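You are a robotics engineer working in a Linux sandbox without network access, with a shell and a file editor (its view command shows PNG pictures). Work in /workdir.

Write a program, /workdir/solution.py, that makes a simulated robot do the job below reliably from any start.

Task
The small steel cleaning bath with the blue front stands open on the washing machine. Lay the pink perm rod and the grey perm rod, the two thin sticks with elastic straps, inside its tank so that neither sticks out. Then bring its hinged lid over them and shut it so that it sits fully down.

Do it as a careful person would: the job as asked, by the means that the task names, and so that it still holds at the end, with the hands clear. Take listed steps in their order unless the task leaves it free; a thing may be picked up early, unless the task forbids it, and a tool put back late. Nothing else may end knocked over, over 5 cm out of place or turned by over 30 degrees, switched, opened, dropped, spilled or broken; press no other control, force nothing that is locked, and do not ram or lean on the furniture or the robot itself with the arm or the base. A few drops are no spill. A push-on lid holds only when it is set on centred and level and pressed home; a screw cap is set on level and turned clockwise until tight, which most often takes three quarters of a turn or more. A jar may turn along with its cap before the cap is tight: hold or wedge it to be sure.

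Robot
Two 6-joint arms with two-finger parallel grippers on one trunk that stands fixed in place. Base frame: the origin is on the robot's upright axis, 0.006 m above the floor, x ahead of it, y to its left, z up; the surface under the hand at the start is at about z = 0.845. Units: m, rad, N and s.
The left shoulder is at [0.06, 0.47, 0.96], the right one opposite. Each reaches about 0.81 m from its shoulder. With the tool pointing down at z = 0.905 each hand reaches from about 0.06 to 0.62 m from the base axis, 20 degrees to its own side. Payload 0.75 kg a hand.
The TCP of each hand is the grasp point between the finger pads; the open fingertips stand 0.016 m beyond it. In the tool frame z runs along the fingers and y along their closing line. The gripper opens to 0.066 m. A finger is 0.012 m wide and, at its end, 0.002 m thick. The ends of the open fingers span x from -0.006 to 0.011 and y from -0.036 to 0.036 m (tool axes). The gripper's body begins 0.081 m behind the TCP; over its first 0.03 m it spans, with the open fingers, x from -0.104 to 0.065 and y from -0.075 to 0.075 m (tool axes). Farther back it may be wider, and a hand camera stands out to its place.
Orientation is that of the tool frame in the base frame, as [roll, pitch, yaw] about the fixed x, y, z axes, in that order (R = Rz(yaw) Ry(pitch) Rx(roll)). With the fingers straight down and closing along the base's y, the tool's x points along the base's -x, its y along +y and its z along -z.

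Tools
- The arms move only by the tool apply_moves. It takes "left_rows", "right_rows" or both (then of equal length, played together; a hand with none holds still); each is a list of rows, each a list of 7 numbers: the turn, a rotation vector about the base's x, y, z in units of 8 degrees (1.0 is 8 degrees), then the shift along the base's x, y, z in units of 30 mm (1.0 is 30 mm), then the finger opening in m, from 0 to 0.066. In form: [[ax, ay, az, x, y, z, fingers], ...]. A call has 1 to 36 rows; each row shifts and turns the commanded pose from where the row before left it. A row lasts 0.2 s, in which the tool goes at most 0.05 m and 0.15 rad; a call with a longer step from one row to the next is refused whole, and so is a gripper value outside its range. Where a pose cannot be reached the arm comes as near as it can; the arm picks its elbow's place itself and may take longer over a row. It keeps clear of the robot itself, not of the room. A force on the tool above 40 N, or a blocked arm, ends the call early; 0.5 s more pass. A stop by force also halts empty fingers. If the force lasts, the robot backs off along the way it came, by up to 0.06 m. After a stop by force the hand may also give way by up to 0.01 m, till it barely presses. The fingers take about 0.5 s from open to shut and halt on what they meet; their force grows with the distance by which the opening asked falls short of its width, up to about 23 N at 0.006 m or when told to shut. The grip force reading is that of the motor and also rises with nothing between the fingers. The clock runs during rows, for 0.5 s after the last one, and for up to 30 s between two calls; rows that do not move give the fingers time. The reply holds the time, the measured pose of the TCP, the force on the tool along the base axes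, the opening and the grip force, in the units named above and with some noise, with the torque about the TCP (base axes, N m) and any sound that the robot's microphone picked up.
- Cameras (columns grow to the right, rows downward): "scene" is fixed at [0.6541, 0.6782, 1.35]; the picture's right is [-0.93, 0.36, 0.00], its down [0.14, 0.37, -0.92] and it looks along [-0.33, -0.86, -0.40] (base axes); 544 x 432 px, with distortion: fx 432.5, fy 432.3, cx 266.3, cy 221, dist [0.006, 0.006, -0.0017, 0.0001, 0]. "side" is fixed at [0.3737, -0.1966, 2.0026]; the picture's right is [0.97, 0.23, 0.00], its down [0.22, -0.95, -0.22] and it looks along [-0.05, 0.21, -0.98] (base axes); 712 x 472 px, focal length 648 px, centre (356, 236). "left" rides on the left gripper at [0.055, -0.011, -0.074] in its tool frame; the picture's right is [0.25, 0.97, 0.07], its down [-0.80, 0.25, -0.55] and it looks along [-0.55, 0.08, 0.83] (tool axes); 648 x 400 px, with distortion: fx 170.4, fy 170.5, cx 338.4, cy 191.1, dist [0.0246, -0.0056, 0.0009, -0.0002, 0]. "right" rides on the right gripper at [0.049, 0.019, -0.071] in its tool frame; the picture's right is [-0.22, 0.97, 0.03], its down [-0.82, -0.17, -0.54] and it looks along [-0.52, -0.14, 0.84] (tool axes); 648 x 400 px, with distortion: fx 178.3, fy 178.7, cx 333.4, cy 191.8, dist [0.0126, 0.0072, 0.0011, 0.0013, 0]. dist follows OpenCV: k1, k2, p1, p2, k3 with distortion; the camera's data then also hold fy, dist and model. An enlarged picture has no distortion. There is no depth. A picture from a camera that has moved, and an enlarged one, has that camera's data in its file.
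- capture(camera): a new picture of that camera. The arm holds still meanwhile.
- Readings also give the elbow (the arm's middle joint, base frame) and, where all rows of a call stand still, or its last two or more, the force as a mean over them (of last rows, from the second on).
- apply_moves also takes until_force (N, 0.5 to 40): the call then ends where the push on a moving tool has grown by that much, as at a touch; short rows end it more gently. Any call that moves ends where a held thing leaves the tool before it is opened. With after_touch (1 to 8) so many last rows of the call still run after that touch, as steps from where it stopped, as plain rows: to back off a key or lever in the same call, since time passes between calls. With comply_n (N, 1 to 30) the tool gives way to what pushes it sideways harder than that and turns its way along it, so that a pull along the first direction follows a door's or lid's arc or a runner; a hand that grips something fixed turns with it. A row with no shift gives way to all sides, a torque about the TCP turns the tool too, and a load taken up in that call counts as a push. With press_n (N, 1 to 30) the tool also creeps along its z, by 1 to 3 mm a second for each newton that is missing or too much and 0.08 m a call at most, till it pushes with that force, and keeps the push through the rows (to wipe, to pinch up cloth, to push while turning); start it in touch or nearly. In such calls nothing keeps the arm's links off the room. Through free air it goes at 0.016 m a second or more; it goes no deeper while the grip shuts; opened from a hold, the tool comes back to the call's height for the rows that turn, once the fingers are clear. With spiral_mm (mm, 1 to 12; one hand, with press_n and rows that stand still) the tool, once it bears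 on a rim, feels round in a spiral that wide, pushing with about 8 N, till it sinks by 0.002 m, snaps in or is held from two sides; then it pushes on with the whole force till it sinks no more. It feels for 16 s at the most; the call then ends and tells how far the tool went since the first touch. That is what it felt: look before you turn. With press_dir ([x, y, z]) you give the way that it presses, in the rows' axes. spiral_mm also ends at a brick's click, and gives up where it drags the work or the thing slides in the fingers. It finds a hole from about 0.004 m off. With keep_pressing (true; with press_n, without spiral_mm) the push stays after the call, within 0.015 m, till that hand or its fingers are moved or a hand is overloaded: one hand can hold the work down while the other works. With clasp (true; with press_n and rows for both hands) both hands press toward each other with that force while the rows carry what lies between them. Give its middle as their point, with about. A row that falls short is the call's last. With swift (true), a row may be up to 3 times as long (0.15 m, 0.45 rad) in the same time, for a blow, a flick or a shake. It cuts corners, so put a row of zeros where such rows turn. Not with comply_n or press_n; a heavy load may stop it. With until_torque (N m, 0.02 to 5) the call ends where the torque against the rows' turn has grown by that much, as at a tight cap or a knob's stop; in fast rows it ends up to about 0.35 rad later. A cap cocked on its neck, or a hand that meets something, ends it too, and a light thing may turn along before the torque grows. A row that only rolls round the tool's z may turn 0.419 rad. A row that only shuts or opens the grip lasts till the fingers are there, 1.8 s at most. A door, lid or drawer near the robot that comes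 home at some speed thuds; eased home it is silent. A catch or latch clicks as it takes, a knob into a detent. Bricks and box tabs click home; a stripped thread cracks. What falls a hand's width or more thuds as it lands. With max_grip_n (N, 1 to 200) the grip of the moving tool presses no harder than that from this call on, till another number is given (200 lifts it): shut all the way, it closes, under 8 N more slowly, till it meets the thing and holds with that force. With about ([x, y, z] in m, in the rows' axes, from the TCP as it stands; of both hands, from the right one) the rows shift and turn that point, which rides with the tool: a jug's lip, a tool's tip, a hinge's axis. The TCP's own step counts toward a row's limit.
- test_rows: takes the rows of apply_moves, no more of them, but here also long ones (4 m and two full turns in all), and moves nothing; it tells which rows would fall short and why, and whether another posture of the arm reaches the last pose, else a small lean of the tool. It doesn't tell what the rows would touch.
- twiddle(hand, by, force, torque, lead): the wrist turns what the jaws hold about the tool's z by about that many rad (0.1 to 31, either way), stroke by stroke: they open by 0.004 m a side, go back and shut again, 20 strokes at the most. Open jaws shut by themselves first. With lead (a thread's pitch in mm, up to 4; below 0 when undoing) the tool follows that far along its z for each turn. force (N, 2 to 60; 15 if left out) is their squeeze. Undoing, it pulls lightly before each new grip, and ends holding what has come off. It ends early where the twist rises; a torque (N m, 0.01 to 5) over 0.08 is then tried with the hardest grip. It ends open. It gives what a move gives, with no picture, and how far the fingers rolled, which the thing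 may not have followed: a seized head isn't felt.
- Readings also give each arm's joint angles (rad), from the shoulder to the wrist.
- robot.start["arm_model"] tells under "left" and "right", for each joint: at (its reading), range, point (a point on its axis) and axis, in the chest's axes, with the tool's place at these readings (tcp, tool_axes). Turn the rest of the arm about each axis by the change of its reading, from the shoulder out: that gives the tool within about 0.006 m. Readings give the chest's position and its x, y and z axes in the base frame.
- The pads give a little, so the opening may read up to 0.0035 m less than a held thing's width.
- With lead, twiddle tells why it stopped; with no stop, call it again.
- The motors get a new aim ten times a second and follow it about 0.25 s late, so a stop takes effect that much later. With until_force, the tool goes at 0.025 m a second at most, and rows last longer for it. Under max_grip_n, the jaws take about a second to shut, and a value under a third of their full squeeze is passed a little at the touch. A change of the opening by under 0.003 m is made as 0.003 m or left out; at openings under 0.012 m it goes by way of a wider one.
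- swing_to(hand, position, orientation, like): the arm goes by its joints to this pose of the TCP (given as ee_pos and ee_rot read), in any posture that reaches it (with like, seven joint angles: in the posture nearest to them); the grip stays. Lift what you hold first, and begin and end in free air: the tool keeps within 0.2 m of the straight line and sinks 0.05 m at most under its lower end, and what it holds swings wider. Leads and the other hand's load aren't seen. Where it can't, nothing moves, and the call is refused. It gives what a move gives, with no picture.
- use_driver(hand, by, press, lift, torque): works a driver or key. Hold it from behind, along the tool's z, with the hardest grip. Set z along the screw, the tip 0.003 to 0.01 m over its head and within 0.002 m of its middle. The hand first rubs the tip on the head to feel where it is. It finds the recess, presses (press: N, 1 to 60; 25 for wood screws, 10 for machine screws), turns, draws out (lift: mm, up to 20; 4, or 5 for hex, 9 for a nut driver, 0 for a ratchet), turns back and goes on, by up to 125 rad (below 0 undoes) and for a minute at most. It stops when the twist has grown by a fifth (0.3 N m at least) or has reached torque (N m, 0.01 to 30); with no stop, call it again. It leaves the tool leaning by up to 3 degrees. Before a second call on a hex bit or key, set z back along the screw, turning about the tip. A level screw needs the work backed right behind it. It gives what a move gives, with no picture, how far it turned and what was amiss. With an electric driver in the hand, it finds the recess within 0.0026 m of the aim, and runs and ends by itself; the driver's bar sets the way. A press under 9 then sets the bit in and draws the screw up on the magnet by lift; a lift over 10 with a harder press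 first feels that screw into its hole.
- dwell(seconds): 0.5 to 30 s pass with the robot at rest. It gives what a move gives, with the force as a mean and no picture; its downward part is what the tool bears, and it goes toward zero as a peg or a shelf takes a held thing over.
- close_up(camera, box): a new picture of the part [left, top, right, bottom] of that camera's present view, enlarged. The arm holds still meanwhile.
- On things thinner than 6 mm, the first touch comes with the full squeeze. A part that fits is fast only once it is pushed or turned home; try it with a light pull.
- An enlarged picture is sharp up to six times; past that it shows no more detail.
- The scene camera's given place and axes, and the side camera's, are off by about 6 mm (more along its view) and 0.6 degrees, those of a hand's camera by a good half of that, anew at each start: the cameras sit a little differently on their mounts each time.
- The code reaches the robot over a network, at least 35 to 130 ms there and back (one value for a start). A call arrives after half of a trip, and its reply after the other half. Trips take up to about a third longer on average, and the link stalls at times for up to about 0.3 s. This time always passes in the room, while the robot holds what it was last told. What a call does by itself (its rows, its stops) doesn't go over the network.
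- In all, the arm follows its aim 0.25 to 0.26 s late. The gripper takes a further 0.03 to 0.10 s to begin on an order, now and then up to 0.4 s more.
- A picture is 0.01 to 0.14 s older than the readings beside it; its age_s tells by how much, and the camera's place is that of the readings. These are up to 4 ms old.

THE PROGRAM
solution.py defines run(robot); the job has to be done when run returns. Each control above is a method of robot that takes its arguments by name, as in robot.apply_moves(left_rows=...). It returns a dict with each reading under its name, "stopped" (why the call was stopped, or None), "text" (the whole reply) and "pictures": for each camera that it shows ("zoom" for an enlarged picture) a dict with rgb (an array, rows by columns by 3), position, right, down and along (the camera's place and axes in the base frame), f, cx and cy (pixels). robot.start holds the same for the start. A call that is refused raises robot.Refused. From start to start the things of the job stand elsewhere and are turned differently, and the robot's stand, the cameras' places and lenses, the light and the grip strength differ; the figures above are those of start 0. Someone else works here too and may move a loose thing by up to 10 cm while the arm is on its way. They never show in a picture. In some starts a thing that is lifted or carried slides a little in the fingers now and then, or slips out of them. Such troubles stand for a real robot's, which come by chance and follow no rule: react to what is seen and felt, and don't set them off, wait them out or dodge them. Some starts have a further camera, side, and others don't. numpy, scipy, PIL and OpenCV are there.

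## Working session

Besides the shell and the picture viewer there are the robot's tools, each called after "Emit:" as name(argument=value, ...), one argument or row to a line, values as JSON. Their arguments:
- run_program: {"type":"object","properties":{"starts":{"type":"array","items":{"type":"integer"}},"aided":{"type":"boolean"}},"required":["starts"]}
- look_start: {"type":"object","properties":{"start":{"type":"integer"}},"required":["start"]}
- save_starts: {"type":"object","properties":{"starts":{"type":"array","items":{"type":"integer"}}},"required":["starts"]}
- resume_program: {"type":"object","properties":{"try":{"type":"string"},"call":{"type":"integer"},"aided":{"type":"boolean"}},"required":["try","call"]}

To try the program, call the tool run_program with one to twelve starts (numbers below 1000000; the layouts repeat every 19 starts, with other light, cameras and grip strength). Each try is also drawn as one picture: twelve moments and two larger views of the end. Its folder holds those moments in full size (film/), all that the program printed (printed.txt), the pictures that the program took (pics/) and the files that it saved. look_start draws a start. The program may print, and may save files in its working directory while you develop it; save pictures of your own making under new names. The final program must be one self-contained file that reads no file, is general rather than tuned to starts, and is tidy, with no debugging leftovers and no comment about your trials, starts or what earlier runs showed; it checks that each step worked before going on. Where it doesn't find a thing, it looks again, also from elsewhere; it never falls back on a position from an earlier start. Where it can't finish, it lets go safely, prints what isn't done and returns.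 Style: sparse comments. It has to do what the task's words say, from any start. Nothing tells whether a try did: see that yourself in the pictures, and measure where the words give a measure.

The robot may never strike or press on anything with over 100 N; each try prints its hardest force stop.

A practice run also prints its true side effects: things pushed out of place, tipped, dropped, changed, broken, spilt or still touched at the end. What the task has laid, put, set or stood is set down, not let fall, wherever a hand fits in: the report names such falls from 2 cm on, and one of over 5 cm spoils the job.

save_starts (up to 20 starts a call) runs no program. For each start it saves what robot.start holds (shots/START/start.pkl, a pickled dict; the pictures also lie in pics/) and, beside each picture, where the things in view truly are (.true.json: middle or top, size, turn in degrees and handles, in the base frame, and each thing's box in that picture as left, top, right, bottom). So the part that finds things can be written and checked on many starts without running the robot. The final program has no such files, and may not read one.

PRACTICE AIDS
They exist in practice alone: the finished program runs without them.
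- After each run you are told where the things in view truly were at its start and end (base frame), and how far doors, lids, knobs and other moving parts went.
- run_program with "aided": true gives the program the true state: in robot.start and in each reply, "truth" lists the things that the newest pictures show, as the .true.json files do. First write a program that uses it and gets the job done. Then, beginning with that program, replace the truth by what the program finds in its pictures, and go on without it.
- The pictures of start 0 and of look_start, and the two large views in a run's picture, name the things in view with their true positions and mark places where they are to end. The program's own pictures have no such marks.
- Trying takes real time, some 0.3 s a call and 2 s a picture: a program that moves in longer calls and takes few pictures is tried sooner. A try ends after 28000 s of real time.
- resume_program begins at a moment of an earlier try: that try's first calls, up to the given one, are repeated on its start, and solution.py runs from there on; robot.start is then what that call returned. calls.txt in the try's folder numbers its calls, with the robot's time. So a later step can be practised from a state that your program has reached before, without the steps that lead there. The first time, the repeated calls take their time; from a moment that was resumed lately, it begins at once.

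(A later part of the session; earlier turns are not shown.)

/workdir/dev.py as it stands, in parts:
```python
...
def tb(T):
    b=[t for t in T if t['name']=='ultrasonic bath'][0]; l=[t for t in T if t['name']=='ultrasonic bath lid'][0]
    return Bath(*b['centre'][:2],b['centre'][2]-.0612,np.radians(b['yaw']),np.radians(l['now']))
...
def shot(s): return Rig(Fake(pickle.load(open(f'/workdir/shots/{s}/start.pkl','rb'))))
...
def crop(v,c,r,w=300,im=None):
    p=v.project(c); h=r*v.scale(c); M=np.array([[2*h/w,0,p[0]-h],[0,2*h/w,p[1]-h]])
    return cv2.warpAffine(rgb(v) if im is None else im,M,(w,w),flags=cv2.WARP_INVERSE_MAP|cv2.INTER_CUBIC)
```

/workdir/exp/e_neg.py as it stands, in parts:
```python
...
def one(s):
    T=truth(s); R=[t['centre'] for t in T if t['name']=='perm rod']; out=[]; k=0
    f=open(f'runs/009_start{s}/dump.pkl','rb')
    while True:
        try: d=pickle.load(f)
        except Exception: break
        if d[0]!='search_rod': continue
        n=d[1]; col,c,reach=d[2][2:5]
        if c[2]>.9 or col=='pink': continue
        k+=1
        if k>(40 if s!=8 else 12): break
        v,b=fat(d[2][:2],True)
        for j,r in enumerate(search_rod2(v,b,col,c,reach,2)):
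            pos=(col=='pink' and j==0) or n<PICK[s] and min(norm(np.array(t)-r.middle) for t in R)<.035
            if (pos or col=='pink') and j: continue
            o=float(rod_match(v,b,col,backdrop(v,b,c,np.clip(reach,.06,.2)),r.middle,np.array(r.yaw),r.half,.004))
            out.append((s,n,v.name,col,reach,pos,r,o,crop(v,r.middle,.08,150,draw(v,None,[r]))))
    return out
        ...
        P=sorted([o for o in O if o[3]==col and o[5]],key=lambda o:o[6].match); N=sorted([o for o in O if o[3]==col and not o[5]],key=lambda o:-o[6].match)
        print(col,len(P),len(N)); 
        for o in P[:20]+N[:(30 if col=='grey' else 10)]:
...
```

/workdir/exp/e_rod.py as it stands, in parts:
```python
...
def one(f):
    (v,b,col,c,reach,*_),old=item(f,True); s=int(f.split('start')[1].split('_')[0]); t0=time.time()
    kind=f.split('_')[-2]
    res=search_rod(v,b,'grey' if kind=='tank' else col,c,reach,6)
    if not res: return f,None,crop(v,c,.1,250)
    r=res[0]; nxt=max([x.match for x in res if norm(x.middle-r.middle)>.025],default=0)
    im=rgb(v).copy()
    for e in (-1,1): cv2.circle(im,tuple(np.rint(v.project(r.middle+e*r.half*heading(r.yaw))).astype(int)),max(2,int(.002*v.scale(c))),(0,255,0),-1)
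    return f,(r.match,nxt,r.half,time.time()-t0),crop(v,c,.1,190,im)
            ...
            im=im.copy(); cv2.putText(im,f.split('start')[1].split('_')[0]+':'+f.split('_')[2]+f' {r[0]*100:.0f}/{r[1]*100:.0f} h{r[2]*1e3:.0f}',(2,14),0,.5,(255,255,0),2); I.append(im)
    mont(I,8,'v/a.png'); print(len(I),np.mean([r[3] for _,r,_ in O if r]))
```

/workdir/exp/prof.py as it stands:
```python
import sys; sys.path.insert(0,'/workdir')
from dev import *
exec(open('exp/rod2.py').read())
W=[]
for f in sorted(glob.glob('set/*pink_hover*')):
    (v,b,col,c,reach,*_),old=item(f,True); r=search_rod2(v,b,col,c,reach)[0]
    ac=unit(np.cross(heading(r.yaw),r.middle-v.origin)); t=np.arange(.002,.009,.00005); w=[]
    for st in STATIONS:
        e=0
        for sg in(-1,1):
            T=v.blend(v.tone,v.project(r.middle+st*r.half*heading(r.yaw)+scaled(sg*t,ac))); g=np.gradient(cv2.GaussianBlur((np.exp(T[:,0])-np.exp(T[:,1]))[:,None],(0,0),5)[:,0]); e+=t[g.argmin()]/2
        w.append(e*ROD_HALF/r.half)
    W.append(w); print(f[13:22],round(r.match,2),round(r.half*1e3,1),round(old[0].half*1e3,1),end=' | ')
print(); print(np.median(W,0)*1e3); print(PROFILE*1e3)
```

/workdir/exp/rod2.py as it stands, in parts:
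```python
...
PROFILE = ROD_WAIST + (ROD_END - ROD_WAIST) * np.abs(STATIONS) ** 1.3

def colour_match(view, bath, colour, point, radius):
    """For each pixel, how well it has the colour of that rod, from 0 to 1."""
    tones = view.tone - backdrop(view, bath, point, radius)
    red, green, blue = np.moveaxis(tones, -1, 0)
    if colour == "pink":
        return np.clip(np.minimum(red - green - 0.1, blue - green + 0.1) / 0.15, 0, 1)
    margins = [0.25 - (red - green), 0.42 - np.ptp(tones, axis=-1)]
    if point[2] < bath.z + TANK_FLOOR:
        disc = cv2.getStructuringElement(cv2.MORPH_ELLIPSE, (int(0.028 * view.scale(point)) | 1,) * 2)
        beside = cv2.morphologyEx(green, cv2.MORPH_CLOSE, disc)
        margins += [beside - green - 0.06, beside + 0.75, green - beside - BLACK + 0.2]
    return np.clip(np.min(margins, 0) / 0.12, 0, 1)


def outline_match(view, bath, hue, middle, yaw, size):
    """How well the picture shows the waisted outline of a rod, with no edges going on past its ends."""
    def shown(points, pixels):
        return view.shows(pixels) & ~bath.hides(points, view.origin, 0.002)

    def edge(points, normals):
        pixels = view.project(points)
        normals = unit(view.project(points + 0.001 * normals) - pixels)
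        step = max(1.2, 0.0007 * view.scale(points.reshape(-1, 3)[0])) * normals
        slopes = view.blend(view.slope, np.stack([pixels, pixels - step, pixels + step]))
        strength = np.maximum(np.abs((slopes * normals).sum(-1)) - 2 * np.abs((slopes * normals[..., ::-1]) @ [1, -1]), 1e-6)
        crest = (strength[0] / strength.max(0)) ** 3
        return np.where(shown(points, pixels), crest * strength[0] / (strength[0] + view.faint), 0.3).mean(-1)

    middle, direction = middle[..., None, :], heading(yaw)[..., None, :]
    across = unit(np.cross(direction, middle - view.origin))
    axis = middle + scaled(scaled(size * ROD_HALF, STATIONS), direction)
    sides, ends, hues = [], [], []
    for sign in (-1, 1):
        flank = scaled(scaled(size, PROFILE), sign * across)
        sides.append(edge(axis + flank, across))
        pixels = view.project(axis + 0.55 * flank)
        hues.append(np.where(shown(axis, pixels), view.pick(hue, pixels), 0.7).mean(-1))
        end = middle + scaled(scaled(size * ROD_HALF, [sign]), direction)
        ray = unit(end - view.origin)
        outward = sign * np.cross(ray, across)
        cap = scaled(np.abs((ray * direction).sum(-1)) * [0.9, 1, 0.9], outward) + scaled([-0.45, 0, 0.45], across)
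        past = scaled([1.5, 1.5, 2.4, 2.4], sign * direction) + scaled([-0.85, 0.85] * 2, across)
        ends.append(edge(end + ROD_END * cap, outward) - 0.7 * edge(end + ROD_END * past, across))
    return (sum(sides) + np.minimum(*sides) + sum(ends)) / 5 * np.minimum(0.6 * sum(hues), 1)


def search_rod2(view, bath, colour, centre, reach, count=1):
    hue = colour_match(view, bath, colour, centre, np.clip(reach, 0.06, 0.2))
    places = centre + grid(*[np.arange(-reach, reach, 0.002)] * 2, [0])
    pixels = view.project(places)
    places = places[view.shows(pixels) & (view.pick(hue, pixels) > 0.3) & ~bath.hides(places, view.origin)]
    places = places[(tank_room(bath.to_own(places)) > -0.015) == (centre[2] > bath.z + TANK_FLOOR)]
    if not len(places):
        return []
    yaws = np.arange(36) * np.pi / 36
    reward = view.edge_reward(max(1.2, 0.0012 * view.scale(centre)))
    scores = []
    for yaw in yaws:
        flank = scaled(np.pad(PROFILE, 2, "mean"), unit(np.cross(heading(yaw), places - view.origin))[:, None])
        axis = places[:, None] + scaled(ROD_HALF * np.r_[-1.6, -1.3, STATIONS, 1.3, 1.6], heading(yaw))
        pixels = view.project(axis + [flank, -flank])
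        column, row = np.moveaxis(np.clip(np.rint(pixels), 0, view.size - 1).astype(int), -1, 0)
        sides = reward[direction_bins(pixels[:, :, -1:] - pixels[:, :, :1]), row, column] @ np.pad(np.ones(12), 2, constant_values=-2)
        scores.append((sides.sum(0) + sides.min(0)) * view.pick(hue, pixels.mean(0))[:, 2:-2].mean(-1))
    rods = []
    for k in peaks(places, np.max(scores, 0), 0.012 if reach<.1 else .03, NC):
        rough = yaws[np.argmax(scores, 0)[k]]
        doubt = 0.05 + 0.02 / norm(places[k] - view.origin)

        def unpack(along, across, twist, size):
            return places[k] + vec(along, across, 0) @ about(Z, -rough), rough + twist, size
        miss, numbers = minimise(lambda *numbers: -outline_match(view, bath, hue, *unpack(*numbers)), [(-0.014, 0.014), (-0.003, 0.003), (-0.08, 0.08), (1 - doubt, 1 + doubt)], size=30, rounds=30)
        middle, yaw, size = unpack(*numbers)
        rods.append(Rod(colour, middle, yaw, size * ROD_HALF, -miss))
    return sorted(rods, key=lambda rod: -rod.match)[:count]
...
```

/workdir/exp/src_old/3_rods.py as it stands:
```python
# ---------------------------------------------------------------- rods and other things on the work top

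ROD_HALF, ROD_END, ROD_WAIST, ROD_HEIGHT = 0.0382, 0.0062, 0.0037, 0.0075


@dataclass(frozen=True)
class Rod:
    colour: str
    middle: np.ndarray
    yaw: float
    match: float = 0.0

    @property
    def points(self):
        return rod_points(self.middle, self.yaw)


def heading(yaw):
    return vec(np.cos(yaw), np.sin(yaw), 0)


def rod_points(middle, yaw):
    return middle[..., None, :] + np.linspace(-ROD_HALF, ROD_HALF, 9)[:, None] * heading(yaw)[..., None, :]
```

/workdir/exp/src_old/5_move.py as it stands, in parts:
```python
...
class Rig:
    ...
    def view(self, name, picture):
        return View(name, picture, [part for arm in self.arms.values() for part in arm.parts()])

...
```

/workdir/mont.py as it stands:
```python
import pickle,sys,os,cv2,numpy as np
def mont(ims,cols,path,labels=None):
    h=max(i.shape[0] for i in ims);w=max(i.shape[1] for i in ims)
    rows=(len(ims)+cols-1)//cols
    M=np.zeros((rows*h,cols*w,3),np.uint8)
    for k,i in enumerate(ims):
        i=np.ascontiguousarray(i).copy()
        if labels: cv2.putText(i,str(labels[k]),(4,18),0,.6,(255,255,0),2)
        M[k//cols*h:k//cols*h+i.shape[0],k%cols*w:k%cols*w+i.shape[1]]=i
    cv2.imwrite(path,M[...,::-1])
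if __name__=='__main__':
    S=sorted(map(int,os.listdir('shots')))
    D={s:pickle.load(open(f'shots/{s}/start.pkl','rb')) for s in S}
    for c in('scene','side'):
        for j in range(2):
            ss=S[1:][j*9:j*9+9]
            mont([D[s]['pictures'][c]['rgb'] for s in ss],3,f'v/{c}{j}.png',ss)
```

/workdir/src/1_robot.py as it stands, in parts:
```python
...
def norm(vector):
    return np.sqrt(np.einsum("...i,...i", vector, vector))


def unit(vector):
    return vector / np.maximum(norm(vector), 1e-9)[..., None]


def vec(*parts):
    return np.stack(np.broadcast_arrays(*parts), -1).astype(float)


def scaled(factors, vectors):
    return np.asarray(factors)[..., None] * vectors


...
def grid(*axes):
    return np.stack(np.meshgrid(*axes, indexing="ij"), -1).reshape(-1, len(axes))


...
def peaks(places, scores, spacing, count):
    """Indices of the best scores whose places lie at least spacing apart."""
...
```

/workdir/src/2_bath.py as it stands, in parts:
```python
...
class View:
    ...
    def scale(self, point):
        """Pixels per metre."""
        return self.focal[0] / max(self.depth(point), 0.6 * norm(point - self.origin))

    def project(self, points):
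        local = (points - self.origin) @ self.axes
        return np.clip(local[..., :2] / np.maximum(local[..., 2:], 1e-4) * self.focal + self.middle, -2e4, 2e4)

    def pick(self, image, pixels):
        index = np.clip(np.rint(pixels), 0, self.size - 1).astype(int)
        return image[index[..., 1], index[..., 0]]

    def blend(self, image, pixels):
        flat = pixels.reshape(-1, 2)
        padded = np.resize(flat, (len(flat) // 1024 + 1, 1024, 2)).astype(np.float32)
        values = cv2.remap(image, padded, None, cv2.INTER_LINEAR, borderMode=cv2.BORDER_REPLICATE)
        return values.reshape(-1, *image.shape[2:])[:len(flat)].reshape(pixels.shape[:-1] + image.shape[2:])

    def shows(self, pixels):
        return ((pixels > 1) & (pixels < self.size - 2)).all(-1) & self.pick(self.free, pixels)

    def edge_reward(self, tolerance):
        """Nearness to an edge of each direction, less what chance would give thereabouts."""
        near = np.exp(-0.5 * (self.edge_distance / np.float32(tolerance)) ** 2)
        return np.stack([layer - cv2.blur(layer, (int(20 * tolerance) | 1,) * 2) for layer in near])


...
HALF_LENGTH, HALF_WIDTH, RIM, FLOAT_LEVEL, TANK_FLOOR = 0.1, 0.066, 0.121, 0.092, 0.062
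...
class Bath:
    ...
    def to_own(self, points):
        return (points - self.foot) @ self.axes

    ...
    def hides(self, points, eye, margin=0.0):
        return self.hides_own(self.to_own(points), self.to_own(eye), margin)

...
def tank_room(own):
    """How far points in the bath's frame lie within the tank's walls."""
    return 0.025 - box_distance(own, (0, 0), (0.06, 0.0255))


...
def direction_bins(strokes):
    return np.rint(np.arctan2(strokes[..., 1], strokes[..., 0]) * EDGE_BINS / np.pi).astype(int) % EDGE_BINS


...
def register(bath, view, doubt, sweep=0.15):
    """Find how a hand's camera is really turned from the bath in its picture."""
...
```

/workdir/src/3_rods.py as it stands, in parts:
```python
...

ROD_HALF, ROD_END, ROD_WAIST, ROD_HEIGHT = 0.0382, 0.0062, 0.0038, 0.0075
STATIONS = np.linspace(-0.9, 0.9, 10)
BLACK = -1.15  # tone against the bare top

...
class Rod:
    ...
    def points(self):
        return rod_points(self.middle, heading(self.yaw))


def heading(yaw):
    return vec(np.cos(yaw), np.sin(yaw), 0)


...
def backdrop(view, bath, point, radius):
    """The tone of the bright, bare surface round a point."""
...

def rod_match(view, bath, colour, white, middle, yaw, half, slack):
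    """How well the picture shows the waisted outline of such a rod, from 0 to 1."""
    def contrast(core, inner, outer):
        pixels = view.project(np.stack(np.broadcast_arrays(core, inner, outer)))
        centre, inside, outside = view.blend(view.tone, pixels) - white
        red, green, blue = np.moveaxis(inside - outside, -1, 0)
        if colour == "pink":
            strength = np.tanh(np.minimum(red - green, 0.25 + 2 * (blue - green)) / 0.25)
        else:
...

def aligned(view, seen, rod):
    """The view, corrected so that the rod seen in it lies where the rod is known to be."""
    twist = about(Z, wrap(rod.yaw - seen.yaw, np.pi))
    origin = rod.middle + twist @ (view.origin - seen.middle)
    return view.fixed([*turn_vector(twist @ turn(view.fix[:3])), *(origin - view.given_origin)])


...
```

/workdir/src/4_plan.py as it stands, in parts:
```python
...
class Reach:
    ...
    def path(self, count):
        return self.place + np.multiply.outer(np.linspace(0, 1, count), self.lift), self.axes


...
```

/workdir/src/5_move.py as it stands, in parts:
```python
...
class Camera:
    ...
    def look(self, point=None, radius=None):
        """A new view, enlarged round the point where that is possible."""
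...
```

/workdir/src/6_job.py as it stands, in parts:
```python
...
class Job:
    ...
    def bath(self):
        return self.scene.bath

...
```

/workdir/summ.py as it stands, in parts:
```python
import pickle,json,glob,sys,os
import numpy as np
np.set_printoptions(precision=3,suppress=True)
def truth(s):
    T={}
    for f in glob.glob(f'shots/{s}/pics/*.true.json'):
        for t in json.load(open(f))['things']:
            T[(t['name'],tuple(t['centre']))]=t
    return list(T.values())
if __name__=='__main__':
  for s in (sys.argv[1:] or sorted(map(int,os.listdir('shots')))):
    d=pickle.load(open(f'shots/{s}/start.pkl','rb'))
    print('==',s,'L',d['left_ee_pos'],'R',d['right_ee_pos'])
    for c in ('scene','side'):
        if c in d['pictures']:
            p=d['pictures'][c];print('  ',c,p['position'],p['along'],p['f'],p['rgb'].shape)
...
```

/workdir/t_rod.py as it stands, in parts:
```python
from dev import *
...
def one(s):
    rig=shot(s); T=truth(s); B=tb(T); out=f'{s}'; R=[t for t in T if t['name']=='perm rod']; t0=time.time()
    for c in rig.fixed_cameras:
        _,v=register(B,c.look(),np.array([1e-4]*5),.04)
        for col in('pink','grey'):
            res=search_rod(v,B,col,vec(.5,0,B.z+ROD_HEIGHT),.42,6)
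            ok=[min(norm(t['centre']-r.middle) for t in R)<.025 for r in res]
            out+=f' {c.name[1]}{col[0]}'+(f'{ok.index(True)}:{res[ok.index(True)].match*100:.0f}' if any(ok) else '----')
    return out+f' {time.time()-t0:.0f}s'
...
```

```bash
cd /workdir && sed -i 's/^PROFILE = .*/ROD_END, ROD_WAIST = 0.0065, 0.0041\nPROFILE = ROD_WAIST + (ROD_END - ROD_WAIST) * np.abs(STATIONS)/' exp/rod2.py; export OMP_NUM_THREADS=1 OPENBLAS_NUM_THREADS=1; python exp/prof.py; time python exp/e_neg.py
```

```text
14_021_pi 0.88 36.9 36.6 | 14_070_pi 0.83 39.6 39.0 | 14_073_pi 0.81 39.5 39.1 | 14_101_pi 0.78 39.6 38.2 | 14_135_pi 0.81 38.8 38.9 | 16_022_pi 0.54 38.4 34.9 | 16_071_pi 0.86 37.7 37.9 | 16_075_pi 0.82 37.9 38.1 | 18_022_pi 0.66 43.9 43.2 | 2_017_pin 0.9 38.5 38.1 | 2_020_pin 0.9 38.7 38.2 | 2_066_pin 0.79 37.6 37.5 | 8_022_pin 0.69 37.2 36.9 | 9_019_pin 0.8 42.7 38.3 | 9_022_pin 0.78 44.7 43.2 | 9_024_pin 0.85 44.2 43.2 | 9_061_pin 0.87 42.2 41.7 | 9_063_pin 0.81 42.2 41.8 | 
[6.357 6.031 5.607 5.17  4.78  4.322 4.27  4.749 5.173 5.609 6.03  6.426]
[6.332 5.926 5.52  5.115 4.709 4.303 4.303 4.709 5.115 5.52  5.926 6.332]
pink 0 0
grey 53 316
real	2m24.856s
user	4m5.818s
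sys	0m1.116s
```

View /workdir/v/a.png

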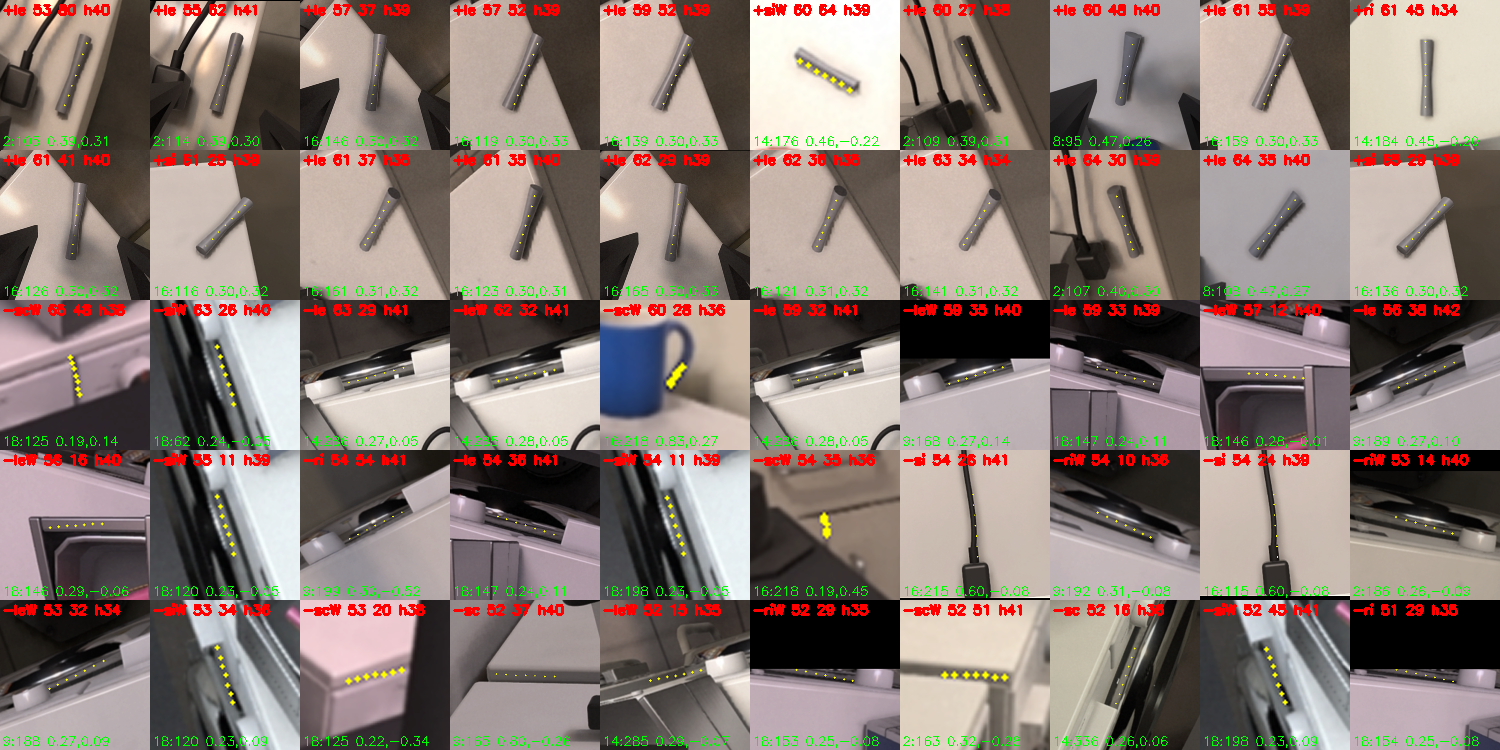

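```bash
cd /workdir && python - <<'E'
s=open('exp/rod2.py').read()
old=s[s.index("    sides, ends, hues = [], [], []"):s.index("        end = middle + scaled")]
new='''    flank = scaled(scaled(size, PROFILE), across)
    sides, ends = [], []
    for sign in (-1, 1):
        sides.append(edge(axis + sign * flank, across))
'''
s=s.replace(old,new)
old=s[s.index("    return (sum(sides) + np.minimum"):s.index("def search_rod2")]
new='''    inside = np.concatenate([axis + share * flank for share in (-0.55, 0, 0.55)], -2)
    pixels = view.project(inside)
    tones = view.pick(view.tone, pixels)[..., 0]
    even = np.clip((EV - np.abs(tones - np.median(tones, -1, keepdims=True))) / 0.2, 0, 1)
    filled = np.where(shown(inside, pixels), view.pick(hue, pixels) * even, 0.7).mean(-1)
    return (sum(sides) + np.minimum(*sides) + sum(ends)) / 5 * np.minimum(1.2 * filled, 1)
EV=.4

'''
s=s.replace(old,new)
open('exp/rod2.py','w').write(s)
E
export OMP_NUM_THREADS=1 OPENBLAS_NUM_THREADS=1; python exp/prof.py | head -1; time python exp/e_neg.py
```

```text
14_021_pi 0.88 37.0 36.6 | 14_070_pi 0.83 39.6 39.0 | 14_073_pi 0.82 39.5 39.1 | 14_101_pi 0.78 39.6 38.2 | 14_135_pi 0.77 38.9 38.9 | 16_022_pi 0.51 41.0 34.9 | 16_071_pi 0.86 37.7 37.9 | 16_075_pi 0.81 37.9 38.1 | 18_022_pi 0.66 37.6 43.2 | 2_017_pin 0.9 38.4 38.1 | 2_020_pin 0.9 38.7 38.2 | 2_066_pin 0.79 37.6 37.5 | 8_022_pin 0.68 37.4 36.9 | 9_019_pin 0.85 43.9 38.3 | 9_022_pin 0.68 44.4 43.2 | 9_024_pin 0.82 44.4 43.2 | 9_061_pin 0.87 42.3 41.7 | 9_063_pin 0.76 40.0 41.8 | 
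pink 0 0
grey 53 316
real	2m27.581s
user	4m12.168s
sys	0m1.497s
```

View /workdir/v/a.png

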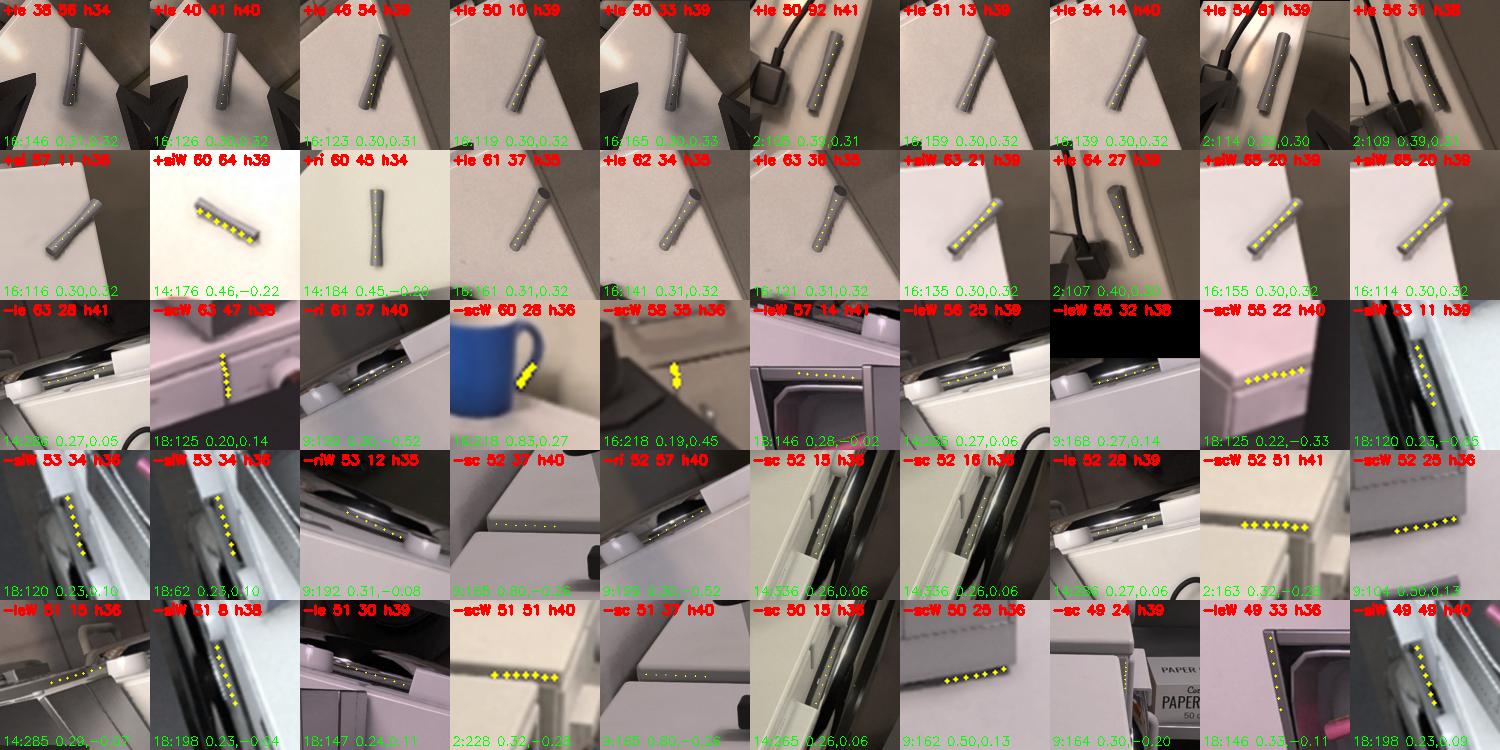

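```bash
cd /workdir && python - <<'E'
s=open('src/3_rods.py').read()
s=s.replace('''ROD_HALF, ROD_END, ROD_WAIST, ROD_HEIGHT = 0.0382, 0.0062, 0.0038, 0.0075
STATIONS = np.linspace(-0.9, 0.9, 10)
''','''ROD_HALF, ROD_END, ROD_WAIST, ROD_HEIGHT = 0.0382, 0.0065, 0.0041, 0.0075
STATIONS = np.linspace(-0.93, 0.93, 12)
PROFILE = ROD_WAIST + (ROD_END - ROD_WAIST) * np.abs(STATIONS)
''')
a=s.index("def rod_match"); b=s.index("def aligned")
s=s[:a]+'''def colour_match(view, bath, colour, point, radius):
    """For each pixel, how much it looks like that rod, from 0 to 1. On the top, grey has to be thin and darker."""
    tones = view.tone - backdrop(view, bath, point, radius)
    red, green, blue = np.moveaxis(tones, -1, 0)
    if colour == "pink":
        margins = [red - green - 0.12, blue - green + 0.1]
    else:
        margins = [0.25 - (red - green), 0.45 - np.ptp(tones, axis=-1)]
        if point[2] < bath.z + TANK_FLOOR:
            disc = cv2.getStructuringElement(cv2.MORPH_ELLIPSE, (int(0.028 * view.scale(point)) | 1,) * 2)
            beside = cv2.morphologyEx(green, cv2.MORPH_CLOSE, disc)
            margins += [beside - green - 0.06, beside + 0.75, green - beside - BLACK + 0.2]
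    return np.clip(np.min(margins, 0) / 0.12, 0, 1)


def rod_match(view, bath, hue, middle, yaw, half):
    """How well the picture shows a rod's colour and waisted outline, with no edges going on past its ends."""
    def shown(points, pixels):
        return view.shows(pixels) & ~bath.hides(points, view.origin, 0.002)

    def edge(points, normals):
        pixels = view.project(points)
        normals = unit(view.project(points + 0.001 * normals) - pixels)
        slopes = view.blend(view.slope, pixels + np.multiply.outer((0, -blur, blur), normals))
        steep = (np.abs((slopes * normals).sum(-1)) - 2 * np.abs((slopes * normals[..., ::-1]) @ [1, -1])).clip(1e-6)
        crest = (steep[0] / steep.max(0)) ** 3 * steep[0] / (steep[0] + view.faint)
        return np.where(shown(points, pixels), crest, 0.3).mean(-1)

    blur = max(1.2, 0.0007 * view.scale(middle.mean(0)))
    middle, direction = middle[:, None], heading(yaw)[:, None]
    across = unit(np.cross(direction, middle - view.origin))
    axis = middle + scaled(np.outer(half, STATIONS), direction)
    sides, fills, ends = [], [], []
    for sign in (-1, 1):
        flank = scaled(np.outer(half / ROD_HALF, PROFILE), sign * across)
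        sides.append(edge(axis + flank, across))
        pixels = view.project(axis + 0.55 * flank)
        fills.append(np.where(shown(axis, pixels), view.pick(hue, pixels), 0.7).mean(-1))
        end = middle + scaled(sign * half[:, None], direction)
        ray = unit(end - view.origin)
        outward = sign * np.cross(ray, across)
        cap = scaled(np.abs((ray * direction).sum(-1)) * [0.9, 1, 0.9], outward) + scaled([-0.45, 0, 0.45], across)
        past = scaled([1.5, 1.5, 2.4, 2.4], sign * direction) + scaled([-0.85, 0.85] * 2, across)
        ends.append(edge(end + ROD_END * cap, outward) - 0.7 * edge(end + ROD_END * past, across))
    return (sum(sides) + np.minimum(*sides) + sum(ends)) / 5 * np.minimum(0.6 * sum(fills), 1)


def fit_rod(view, bath, hue, rod):
    """Slide the rod and each of its ends in turn to where they match best."""
    doubt = ROD_HALF * (0.05 + 0.022 / norm(rod.middle - view.origin))
    along, across = heading(rod.yaw + np.array([0, np.pi / 2]))
    moves = np.array([[*0.003 * across, 0, 0], [0, 0, 0, 0.08, 0], [*0.015 * along, 0, 0],
                      *[[*0.006 * sign * along, 0, 0.006] for sign in (-1, 1)],
                      *[[*0.002 * sign * across, 0.002 / ROD_HALF, 0] for sign in (-1, 1)]])
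    for move in np.vstack([moves, moves, moves / 3]):
        trials = [*rod.middle, rod.yaw, rod.half] + np.outer(np.linspace(-1, 1, 41), move)
        trials = trials[np.abs(trials[:, 4] - ROD_HALF) <= doubt]
        scores = rod_match(view, bath, hue, trials[:, :3], *trials[:, 3:].T)
        best = trials[scores.argmax()]
        rod = Rod(rod.colour, best[:3], *best[3:], scores.max())
    return rod


def search_rod(view, bath, colour, centre, reach):
    """The likeliest poses, best first, of a rod whose middle is level with the centre and within reach of it."""
    hue = colour_match(view, bath, colour, centre, np.clip(reach, 0.06, 0.2))
    places = centre + grid(*[np.arange(-reach, reach, 0.002)] * 2, [0])
    pixels = view.project(places)
    places = places[view.shows(pixels) & (view.pick(hue, pixels) > 0.3) & ~bath.hides(places, view.origin)
                    & ((tank_room(bath.to_own(places)) > 0) == (centre[2] > bath.z + TANK_FLOOR))]
    if not len(places):
        return []
    reward = view.edge_reward(max(1.2, 0.0012 * view.scale(centre)))
    stations = np.r_[-1.6, -1.3, STATIONS, 1.3, 1.6]
    within = np.abs(stations) < 1
    yaws, scores = np.arange(36) * np.pi / 36, []
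    for direction in heading(yaws):
        flank = scaled(np.interp(stations, STATIONS, PROFILE), unit(np.cross(direction, places - view.origin))[:, None])
        pixels = view.project(places[:, None] + scaled(ROD_HALF * stations, direction) + [flank, -flank])
        column, row = np.moveaxis(np.clip(np.rint(pixels), 0, view.size - 1).astype(int), -1, 0)
        sides = reward[direction_bins(pixels[:, :, -1:] - pixels[:, :, :1]), row, column] @ np.where(within, 1, -2)
        filled = view.pick(hue, pixels.mean(0))
        scores.append((sides.sum(0) + sides.min(0) + filled @ np.where(within, 1, -2)) * filled[:, within].mean(-1))
    rods = [fit_rod(view, bath, hue, Rod(colour, places[k], yaws[np.argmax(scores, 0)[k]]))
            for k in peaks(places, np.max(scores, 0), 0.005 + reach / 30, 4 + int(30 * reach))]
    return [rods[k] for k in peaks(np.array([rod.middle for rod in rods]), [rod.match for rod in rods], 0.025, 4)]


'''+s[b:]
open('src/3_rods.py','w').write(s)
for f in ('exp/e_neg.py','exp/prof.py','exp/e_rod.py','t_rod.py'):
    t=open(f).read().replace("exec(open('exp/rod2.py').read())\n","").replace("search_rod2(v,b,col,c,reach,2)","search_rod(v,b,col,c,reach)[:2]").replace("search_rod2(","search_rod(").replace("reach,6)","reach)").replace(".42,6)",".42)")
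    t=t.replace("o=float(rod_match(v,b,col,backdrop(v,b,c,np.clip(reach,.06,.2)),r.middle,np.array(r.yaw),r.half,.004))","o=0")
    open(f,'w').write(t)
E
export OMP_NUM_THREADS=1 OPENBLAS_NUM_THREADS=1; python exp/prof.py | head -1; python t_rod.py $(ls shots | sort -n) > v/n.txt; grep -E -- "--|[pg][1-9]:|:[0-4]" v/n.txt; python exp/e_rod.py '*_tank_*' '*grey_hover*'
```

```text
14_021_pi 0.88 36.9 36.6 | 14_070_pi 0.82 39.5 39.0 | 14_073_pi 0.82 39.5 39.1 | 14_101_pi 0.77 40.0 38.2 | 14_135_pi 0.81 38.8 38.9 | 16_022_pi 0.53 39.9 34.9 | 16_071_pi 0.86 37.7 37.9 | 16_075_pi 0.82 37.9 38.1 | 18_022_pi 0.67 44.2 43.2 | 2_017_pin 0.88 38.6 38.1 | 2_020_pin 0.89 38.7 38.2 | 2_066_pin 0.82 37.4 37.5 | 8_022_pin 0.71 37.2 36.9 | 9_019_pin 0.84 44.1 38.3 | 9_022_pin 0.47 35.3 43.2 | 9_024_pin 0.84 44.3 43.2 | 9_061_pin 0.87 42.1 41.7 | 9_063_pin 0.81 42.1 41.8 | 
4 cp0:70 cg---- ip0:89 ig0:84 5s
6 cp---- cg1:44 ip0:90 ig0:93 6s
7 cp0:75 cg1:58 ip0:91 ig0:75 5s
8 cp0:62 cg2:38 ip0:88 ig0:90 4s
10 cp0:71 cg1:53 ip0:78 ig0:56 4s
11 cp0:81 cg1:49 ip0:83 ig0:78 5s
16 cp0:62 cg---- ip0:72 ig0:69 5s
18 cp0:21 cg0:71 ip0:74 ig0:76 5s
20 cp0:67 cg1:55 ip0:78 ig0:90 4s
21 cp0:77 cg1:45 ip0:56 ig0:74 5s
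23 cp0:75 cg2:49 ip0:76 ig0:90 4s
26 cp0:86 cg1:49 ip0:84 ig0:72 5s
28 cp0:44 cg0:59 ip0:79 ig0:89 4s
31 cp0:72 cg0:92 ip0:88 ig---- 4s
32 cp0:38 cg0:62 ip0:73 ig0:89 5s
33 cp0:48 cg0:75 ip0:83 ig0:66 4s
35 cp0:27 cg0:57 ip0:81 ig0:87 5s
500003 cp1:19 cg0:57 ip0:79 ig0:84 5s
500004 cp0:80 cg0:78 ip0:47 ig0:90 5s
500007 cp0:46 cg0:69 ip0:91 ig0:87 5s
500012 cp0:59 cg2:53 ip0:83 ig0:90 4s
500013 cp0:48 cg1:52 ip0:82 ig0:76 5s
500018 cp0:32 cg0:68 ip0:77 ig0:84 4s
57 0.5077446385433799
```

```bash
cd /workdir && cat > exp/miss.py <<'E'
import sys; sys.path.insert(0,'/workdir')
from dev import *
I=[];J=[];L=[]
for a in sys.argv[1:]:
    s,c,col=a.split(':'); rig=shot(s); T=truth(s); B=tb(T); R=[t for t in T if t['name']=='perm rod']; col={'g':'grey','p':'pink'}[col]
    _,v=register(B,rig.fixed_cameras[c=='i'].look(),np.array([1e-4]*5),.04); _,sv=register(B,rig.fixed_cameras[1].look(),np.array([1e-4]*5),.04)
    p=search_rod(sv,B,'pink',vec(.5,0,B.z+ROD_HEIGHT),.42)[0]
    t=sorted(R,key=lambda t:norm(t['centre']-p.middle))[col=='grey']; cen=np.array(t['centre'])
    h=colour_match(v,B,col,vec(.5,0,B.z+ROD_HEIGHT),.2); e=v.edge_distance.min(0)==0
    I.append(crop(v,cen,.07,150)); J.append(crop(v,cen,.07,150,(np.stack([h,e,~v.free],-1)*255).astype('u1'))); L.append(a)
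mont(I+J,len(I),'v/a.png',L+L)
E
cp v/a.png v/b.png; python exp/miss.py 4:c:g 6:c:p 6:c:g 8:c:g 16:c:g 31:i:g 18:c:p 32:c:p 35:c:p 500003:c:p
```

```text
(no output)
```

View /workdir/v/a.png

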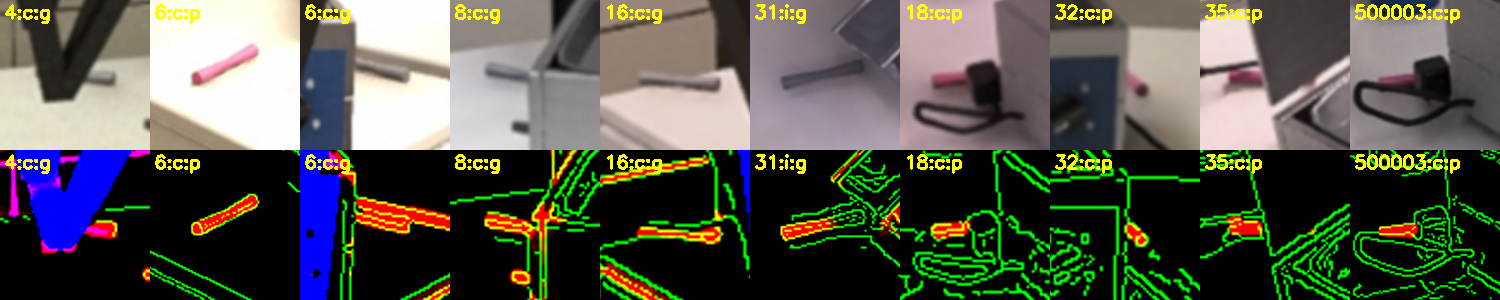

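```bash
cd /workdir && python - <<'E'
s=open('src/3_rods.py').read()
s=s.replace("beside + 0.75","beside + 1.0")
s=s.replace("        trials = trials[np.abs(trials[:, 4] - ROD_HALF) <= doubt]\n","        trials[:, 4] = trials[:, 4].clip(ROD_HALF - doubt, ROD_HALF + doubt)\n")
s=s.replace('''    return [rods[k] for k in peaks(np''','''    best = max(rods, key=lambda rod: rod.match)
    rods += [fit_rod(view, bath, hue, replace(best, half=size * ROD_HALF)) for size in (0.9, 1.07, 1.15)]
    return [rods[k] for k in peaks(np''')
open('src/3_rods.py','w').write(s)
t=open('exp/e_rod.py').read()
t=t.replace("mont(I,8,'v/a.png');","mont(I,8,'v/a.png'); print(' | '.join(f.split('start')[1].split('_')[0]+':'+f.split('_')[2]+f.split('_')[3][0]+f' {r[0]*100:.0f}/{r[1]*100:.0f} h{r[2]*1e3:.0f}' for f,r,_ in O if r));")
open('exp/e_rod.py','w').write(t)
E
export OMP_NUM_THREADS=1 OPENBLAS_NUM_THREADS=1; python exp/prof.py | head -1;  python exp/e_rod.py '*_tank_*' '*grey_hover*'
```

```text
14_021_pi 0.88 36.9 36.6 | 14_070_pi 0.82 39.6 39.0 | 14_073_pi 0.82 39.5 39.1 | 14_101_pi 0.77 40.0 38.2 | 14_135_pi 0.81 38.8 38.9 | 16_022_pi 0.53 39.9 34.9 | 16_071_pi 0.86 37.7 37.9 | 16_075_pi 0.82 37.9 38.1 | 18_022_pi 0.67 44.2 43.2 | 2_017_pin 0.89 38.6 38.1 | 2_020_pin 0.89 38.7 38.2 | 2_066_pin 0.82 37.4 37.5 | 8_022_pin 0.71 37.2 36.9 | 9_019_pin 0.84 44.1 38.3 | 9_022_pin 0.5 32.8 43.2 | 9_024_pin 0.85 44.3 43.2 | 9_061_pin 0.87 42.1 41.7 | 9_063_pin 0.81 42.1 41.8 | 
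14:174p 31/27 h42 | 14:248g 33/29 h37 | 14:250g 32/16 h38 | 14:252g 59/36 h40 | 14:255g 36/34 h41 | 14:257g 42/30 h42 | 14:318g 34/28 h42 | 14:322g 31/24 h33 | 14:325g 39/0 h34 | 16:112p 26/23 h40 | 16:201g 47/30 h39 | 16:204g 57/24 h35 | 16:206g 59/30 h38 | 16:209g 55/38 h36 | 16:211g 64/46 h34 | 16:292g 55/27 h34 | 16:295g 57/32 h40 | 18:060p 34/25 h38 | 18:109g 50/34 h34 | 18:111g 52/32 h37 | 18:113g 59/33 h38 | 18:116g 57/39 h35 | 18:118g 43/40 h37 | 18:187g 57/37 h37 | 18:190g 57/33 h37 | 18:193g 61/40 h40 | 2:099p 30/25 h34 | 2:147g 53/27 h39 | 2:149g 54/31 h39 | 2:151g 50/26 h35 | 2:154g 63/28 h39 | 2:156g 39/30 h40 | 2:212g 29/28 h37 | 2:215g 59/37 h38 | 2:221g 44/33 h37 | 8:066p 26/24 h39 | 9:098p 31/25 h34 | 9:147g 46/33 h39 | 9:149g 68/32 h38 | 9:151g 65/31 h35 | 9:154g 47/25 h39 | 9:156g 28/27 h41 | 9:221g 66/33 h39 | 9:224g 43/35 h33 | 9:230g 32/28 h37 | 14:187g 80/0 h38 | 16:126g 67/0 h39 | 16:146g 70/26 h39 | 16:165g 69/0 h39 | 18:068g 83/0 h40 | 2:112g 73/0 h40 | 2:114g 63/0 h40 | 8:076g 75/0 h42 | 8:079g 75/0 h40 | 8:095g 78/0 h40 | 8:111g 74/0 h40 | 9:113g 80/0 h39
57 0.6397040015772769
```

```bash
cd /workdir && python - <<'E'
s=open('src/3_rods.py').read()
a=s.index("    rods = [fit_rod("); b=s.index("    return [rods[k] for k in peaks(np")
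s=s[:a]+'''    rods = [fit_rod(view, bath, hue, Rod(colour, places[k], yaws[np.argmax(scores, 0)[k]], size * ROD_HALF))
            for k in peaks(places, np.max(scores, 0), 0.005 + reach / 30, 4 + int(40 * reach))
            for size in ((1,) if reach > 0.1 else (0.9, 1, 1.13))]
'''+s[b:]
open('src/3_rods.py','w').write(s)
E
export OMP_NUM_THREADS=1 OPENBLAS_NUM_THREADS=1; python exp/prof.py | head -1;  python exp/e_rod.py '*14*_tank_*' '*start9*pink_hover*'  '*start16*pink_hover*' '*start18*pink_hover*' '*start8*_hover*' '*pink_tank*'
```

```text
14_021_pi 0.88 36.9 36.6 | 14_070_pi 0.83 39.5 39.0 | 14_073_pi 0.82 39.5 39.1 | 14_101_pi 0.77 40.0 38.2 | 14_135_pi 0.81 38.8 38.9 | 16_022_pi 0.58 42.1 34.9 | 16_071_pi 0.86 37.7 37.9 | 16_075_pi 0.82 37.9 38.1 | 18_022_pi 0.68 37.7 43.2 | 2_017_pin 0.89 38.6 38.1 | 2_020_pin 0.9 38.8 38.2 | 2_066_pin 0.82 37.3 37.5 | 8_022_pin 0.71 37.3 36.9 | 9_019_pin 0.85 44.0 38.3 | 9_022_pin 0.8 44.6 43.2 | 9_024_pin 0.84 44.3 43.2 | 9_061_pin 0.87 42.2 41.7 | 9_063_pin 0.81 42.2 41.8 | 
14:174p 29/29 h41 | 14:248g 36/31 h41 | 14:250g 32/30 h38 | 14:252g 59/36 h40 | 14:255g 38/37 h42 | 14:257g 41/36 h40 | 14:318g 39/34 h41 | 14:322g 31/25 h33 | 14:325g 39/29 h34 | 2:147g 54/28 h39 | 2:149g 54/32 h39 | 9:147g 46/41 h39 | 9:149g 68/40 h38 | 9:019p 85/0 h44 | 9:022p 80/0 h45 | 9:024p 84/0 h44 | 9:061p 87/0 h42 | 9:063p 81/0 h42 | 16:022p 58/0 h42 | 16:071p 86/0 h38 | 16:075p 82/0 h38 | 18:022p 68/25 h38 | 8:022p 71/0 h37 | 8:076g 75/0 h42 | 8:079g 75/0 h40 | 8:095g 75/0 h40 | 8:111g 74/0 h39 | 14:174p 29/29 h41 | 16:112p 28/28 h43 | 18:060p 34/28 h38 | 2:099p 31/28 h33 | 8:066p 27/24 h41 | 9:098p 32/31 h32
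33 1.0420856548078132
```

View /workdir/v/a.png

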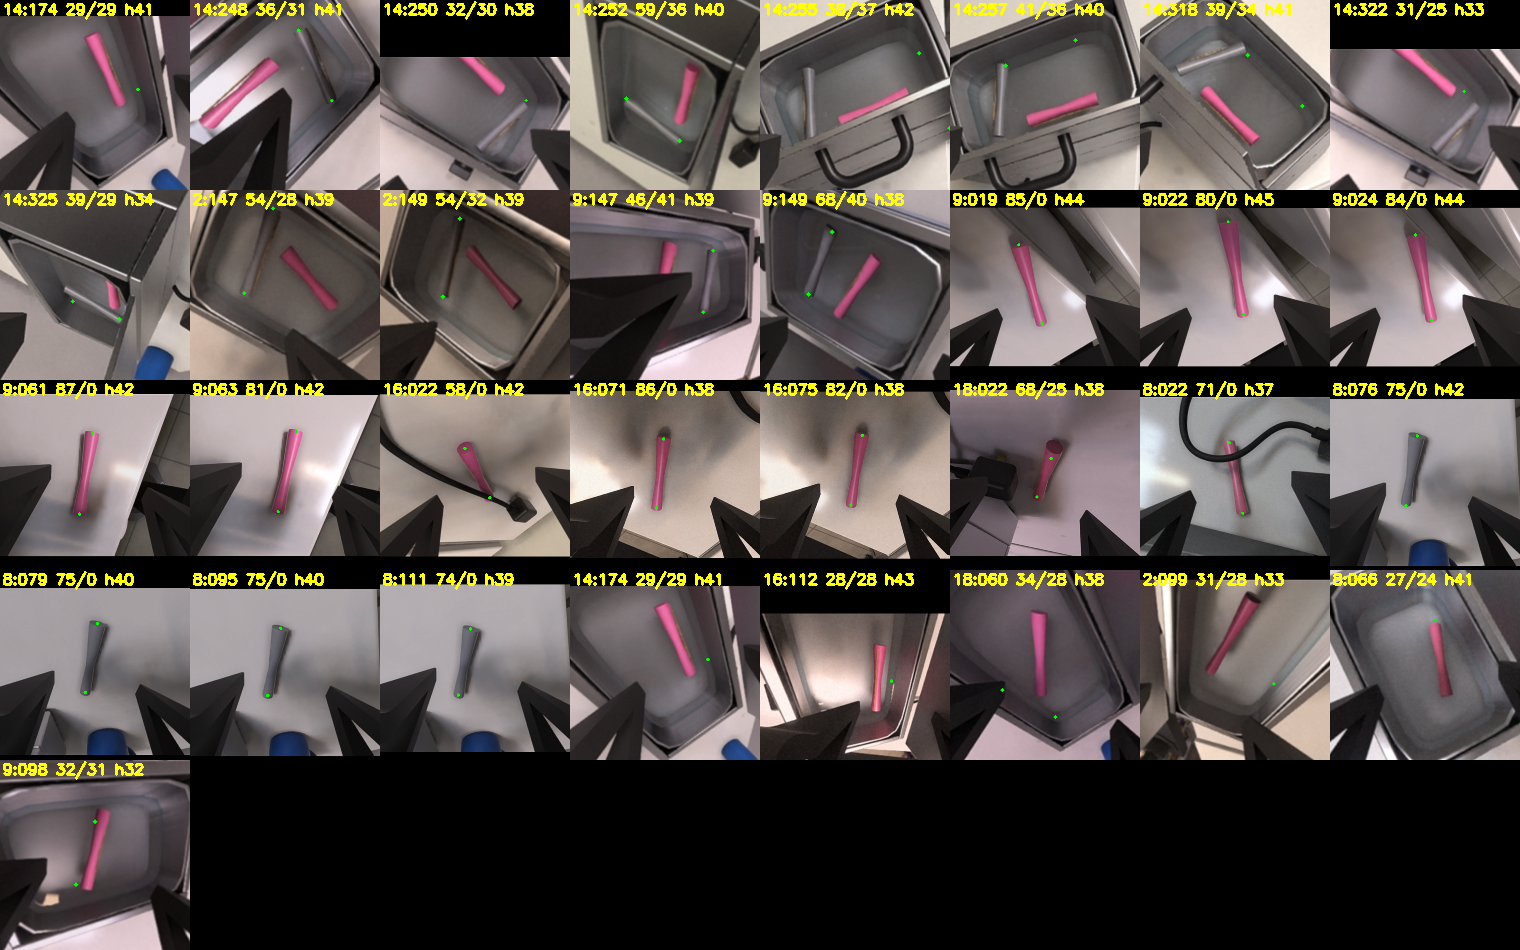

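```bash
cd /workdir && python - <<'E'
t=open('exp/e_neg.py').read()
t=t.replace("o=0","""ac=unit(np.cross(heading(r.yaw),r.middle-v.origin)); pts=r.points[:,None,None]+scaled(np.outer([-1,1],np.arange(.009,.02,.002)),ac)
            g=v.pick(v.tone,v.project(pts))[...,1]; o=np.ptp(np.percentile(g,30,axis=0).max(-1))""")
t=t.replace("        print(col,len(P),len(N)); ","        print(col,len(P),len(N)); print(np.sort([o[7] for o in P]).round(2))")
open('exp/e_neg.py','w').write(t)
s=open('src/3_rods.py').read()
s=s.replace("+ filled @ np.where(within, 1, -2))","+ filled @ np.where(within, 0.5, -1))")
open('src/3_rods.py','w').write(s)
E
export OMP_NUM_THREADS=1 OPENBLAS_NUM_THREADS=1; time python exp/e_neg.py
```

```text
pink 0 0
[]
grey 54 297
[0.   0.   0.   0.   0.   0.   0.   0.   0.   0.   0.   0.01 0.01 0.01
 0.01 0.01 0.01 0.01 0.01 0.01 0.01 0.01 0.01 0.01 0.01 0.01 0.01 0.02
 0.02 0.02 0.02 0.03 0.03 0.04 0.06 0.07 0.07 0.08 0.09 0.12 0.15 0.16
 0.17 0.19 0.2  0.21 0.21 0.28 0.28 0.35 0.36 0.38 0.42 0.43]
real	2m17.464s
user	3m58.104s
sys	0m1.370s
```

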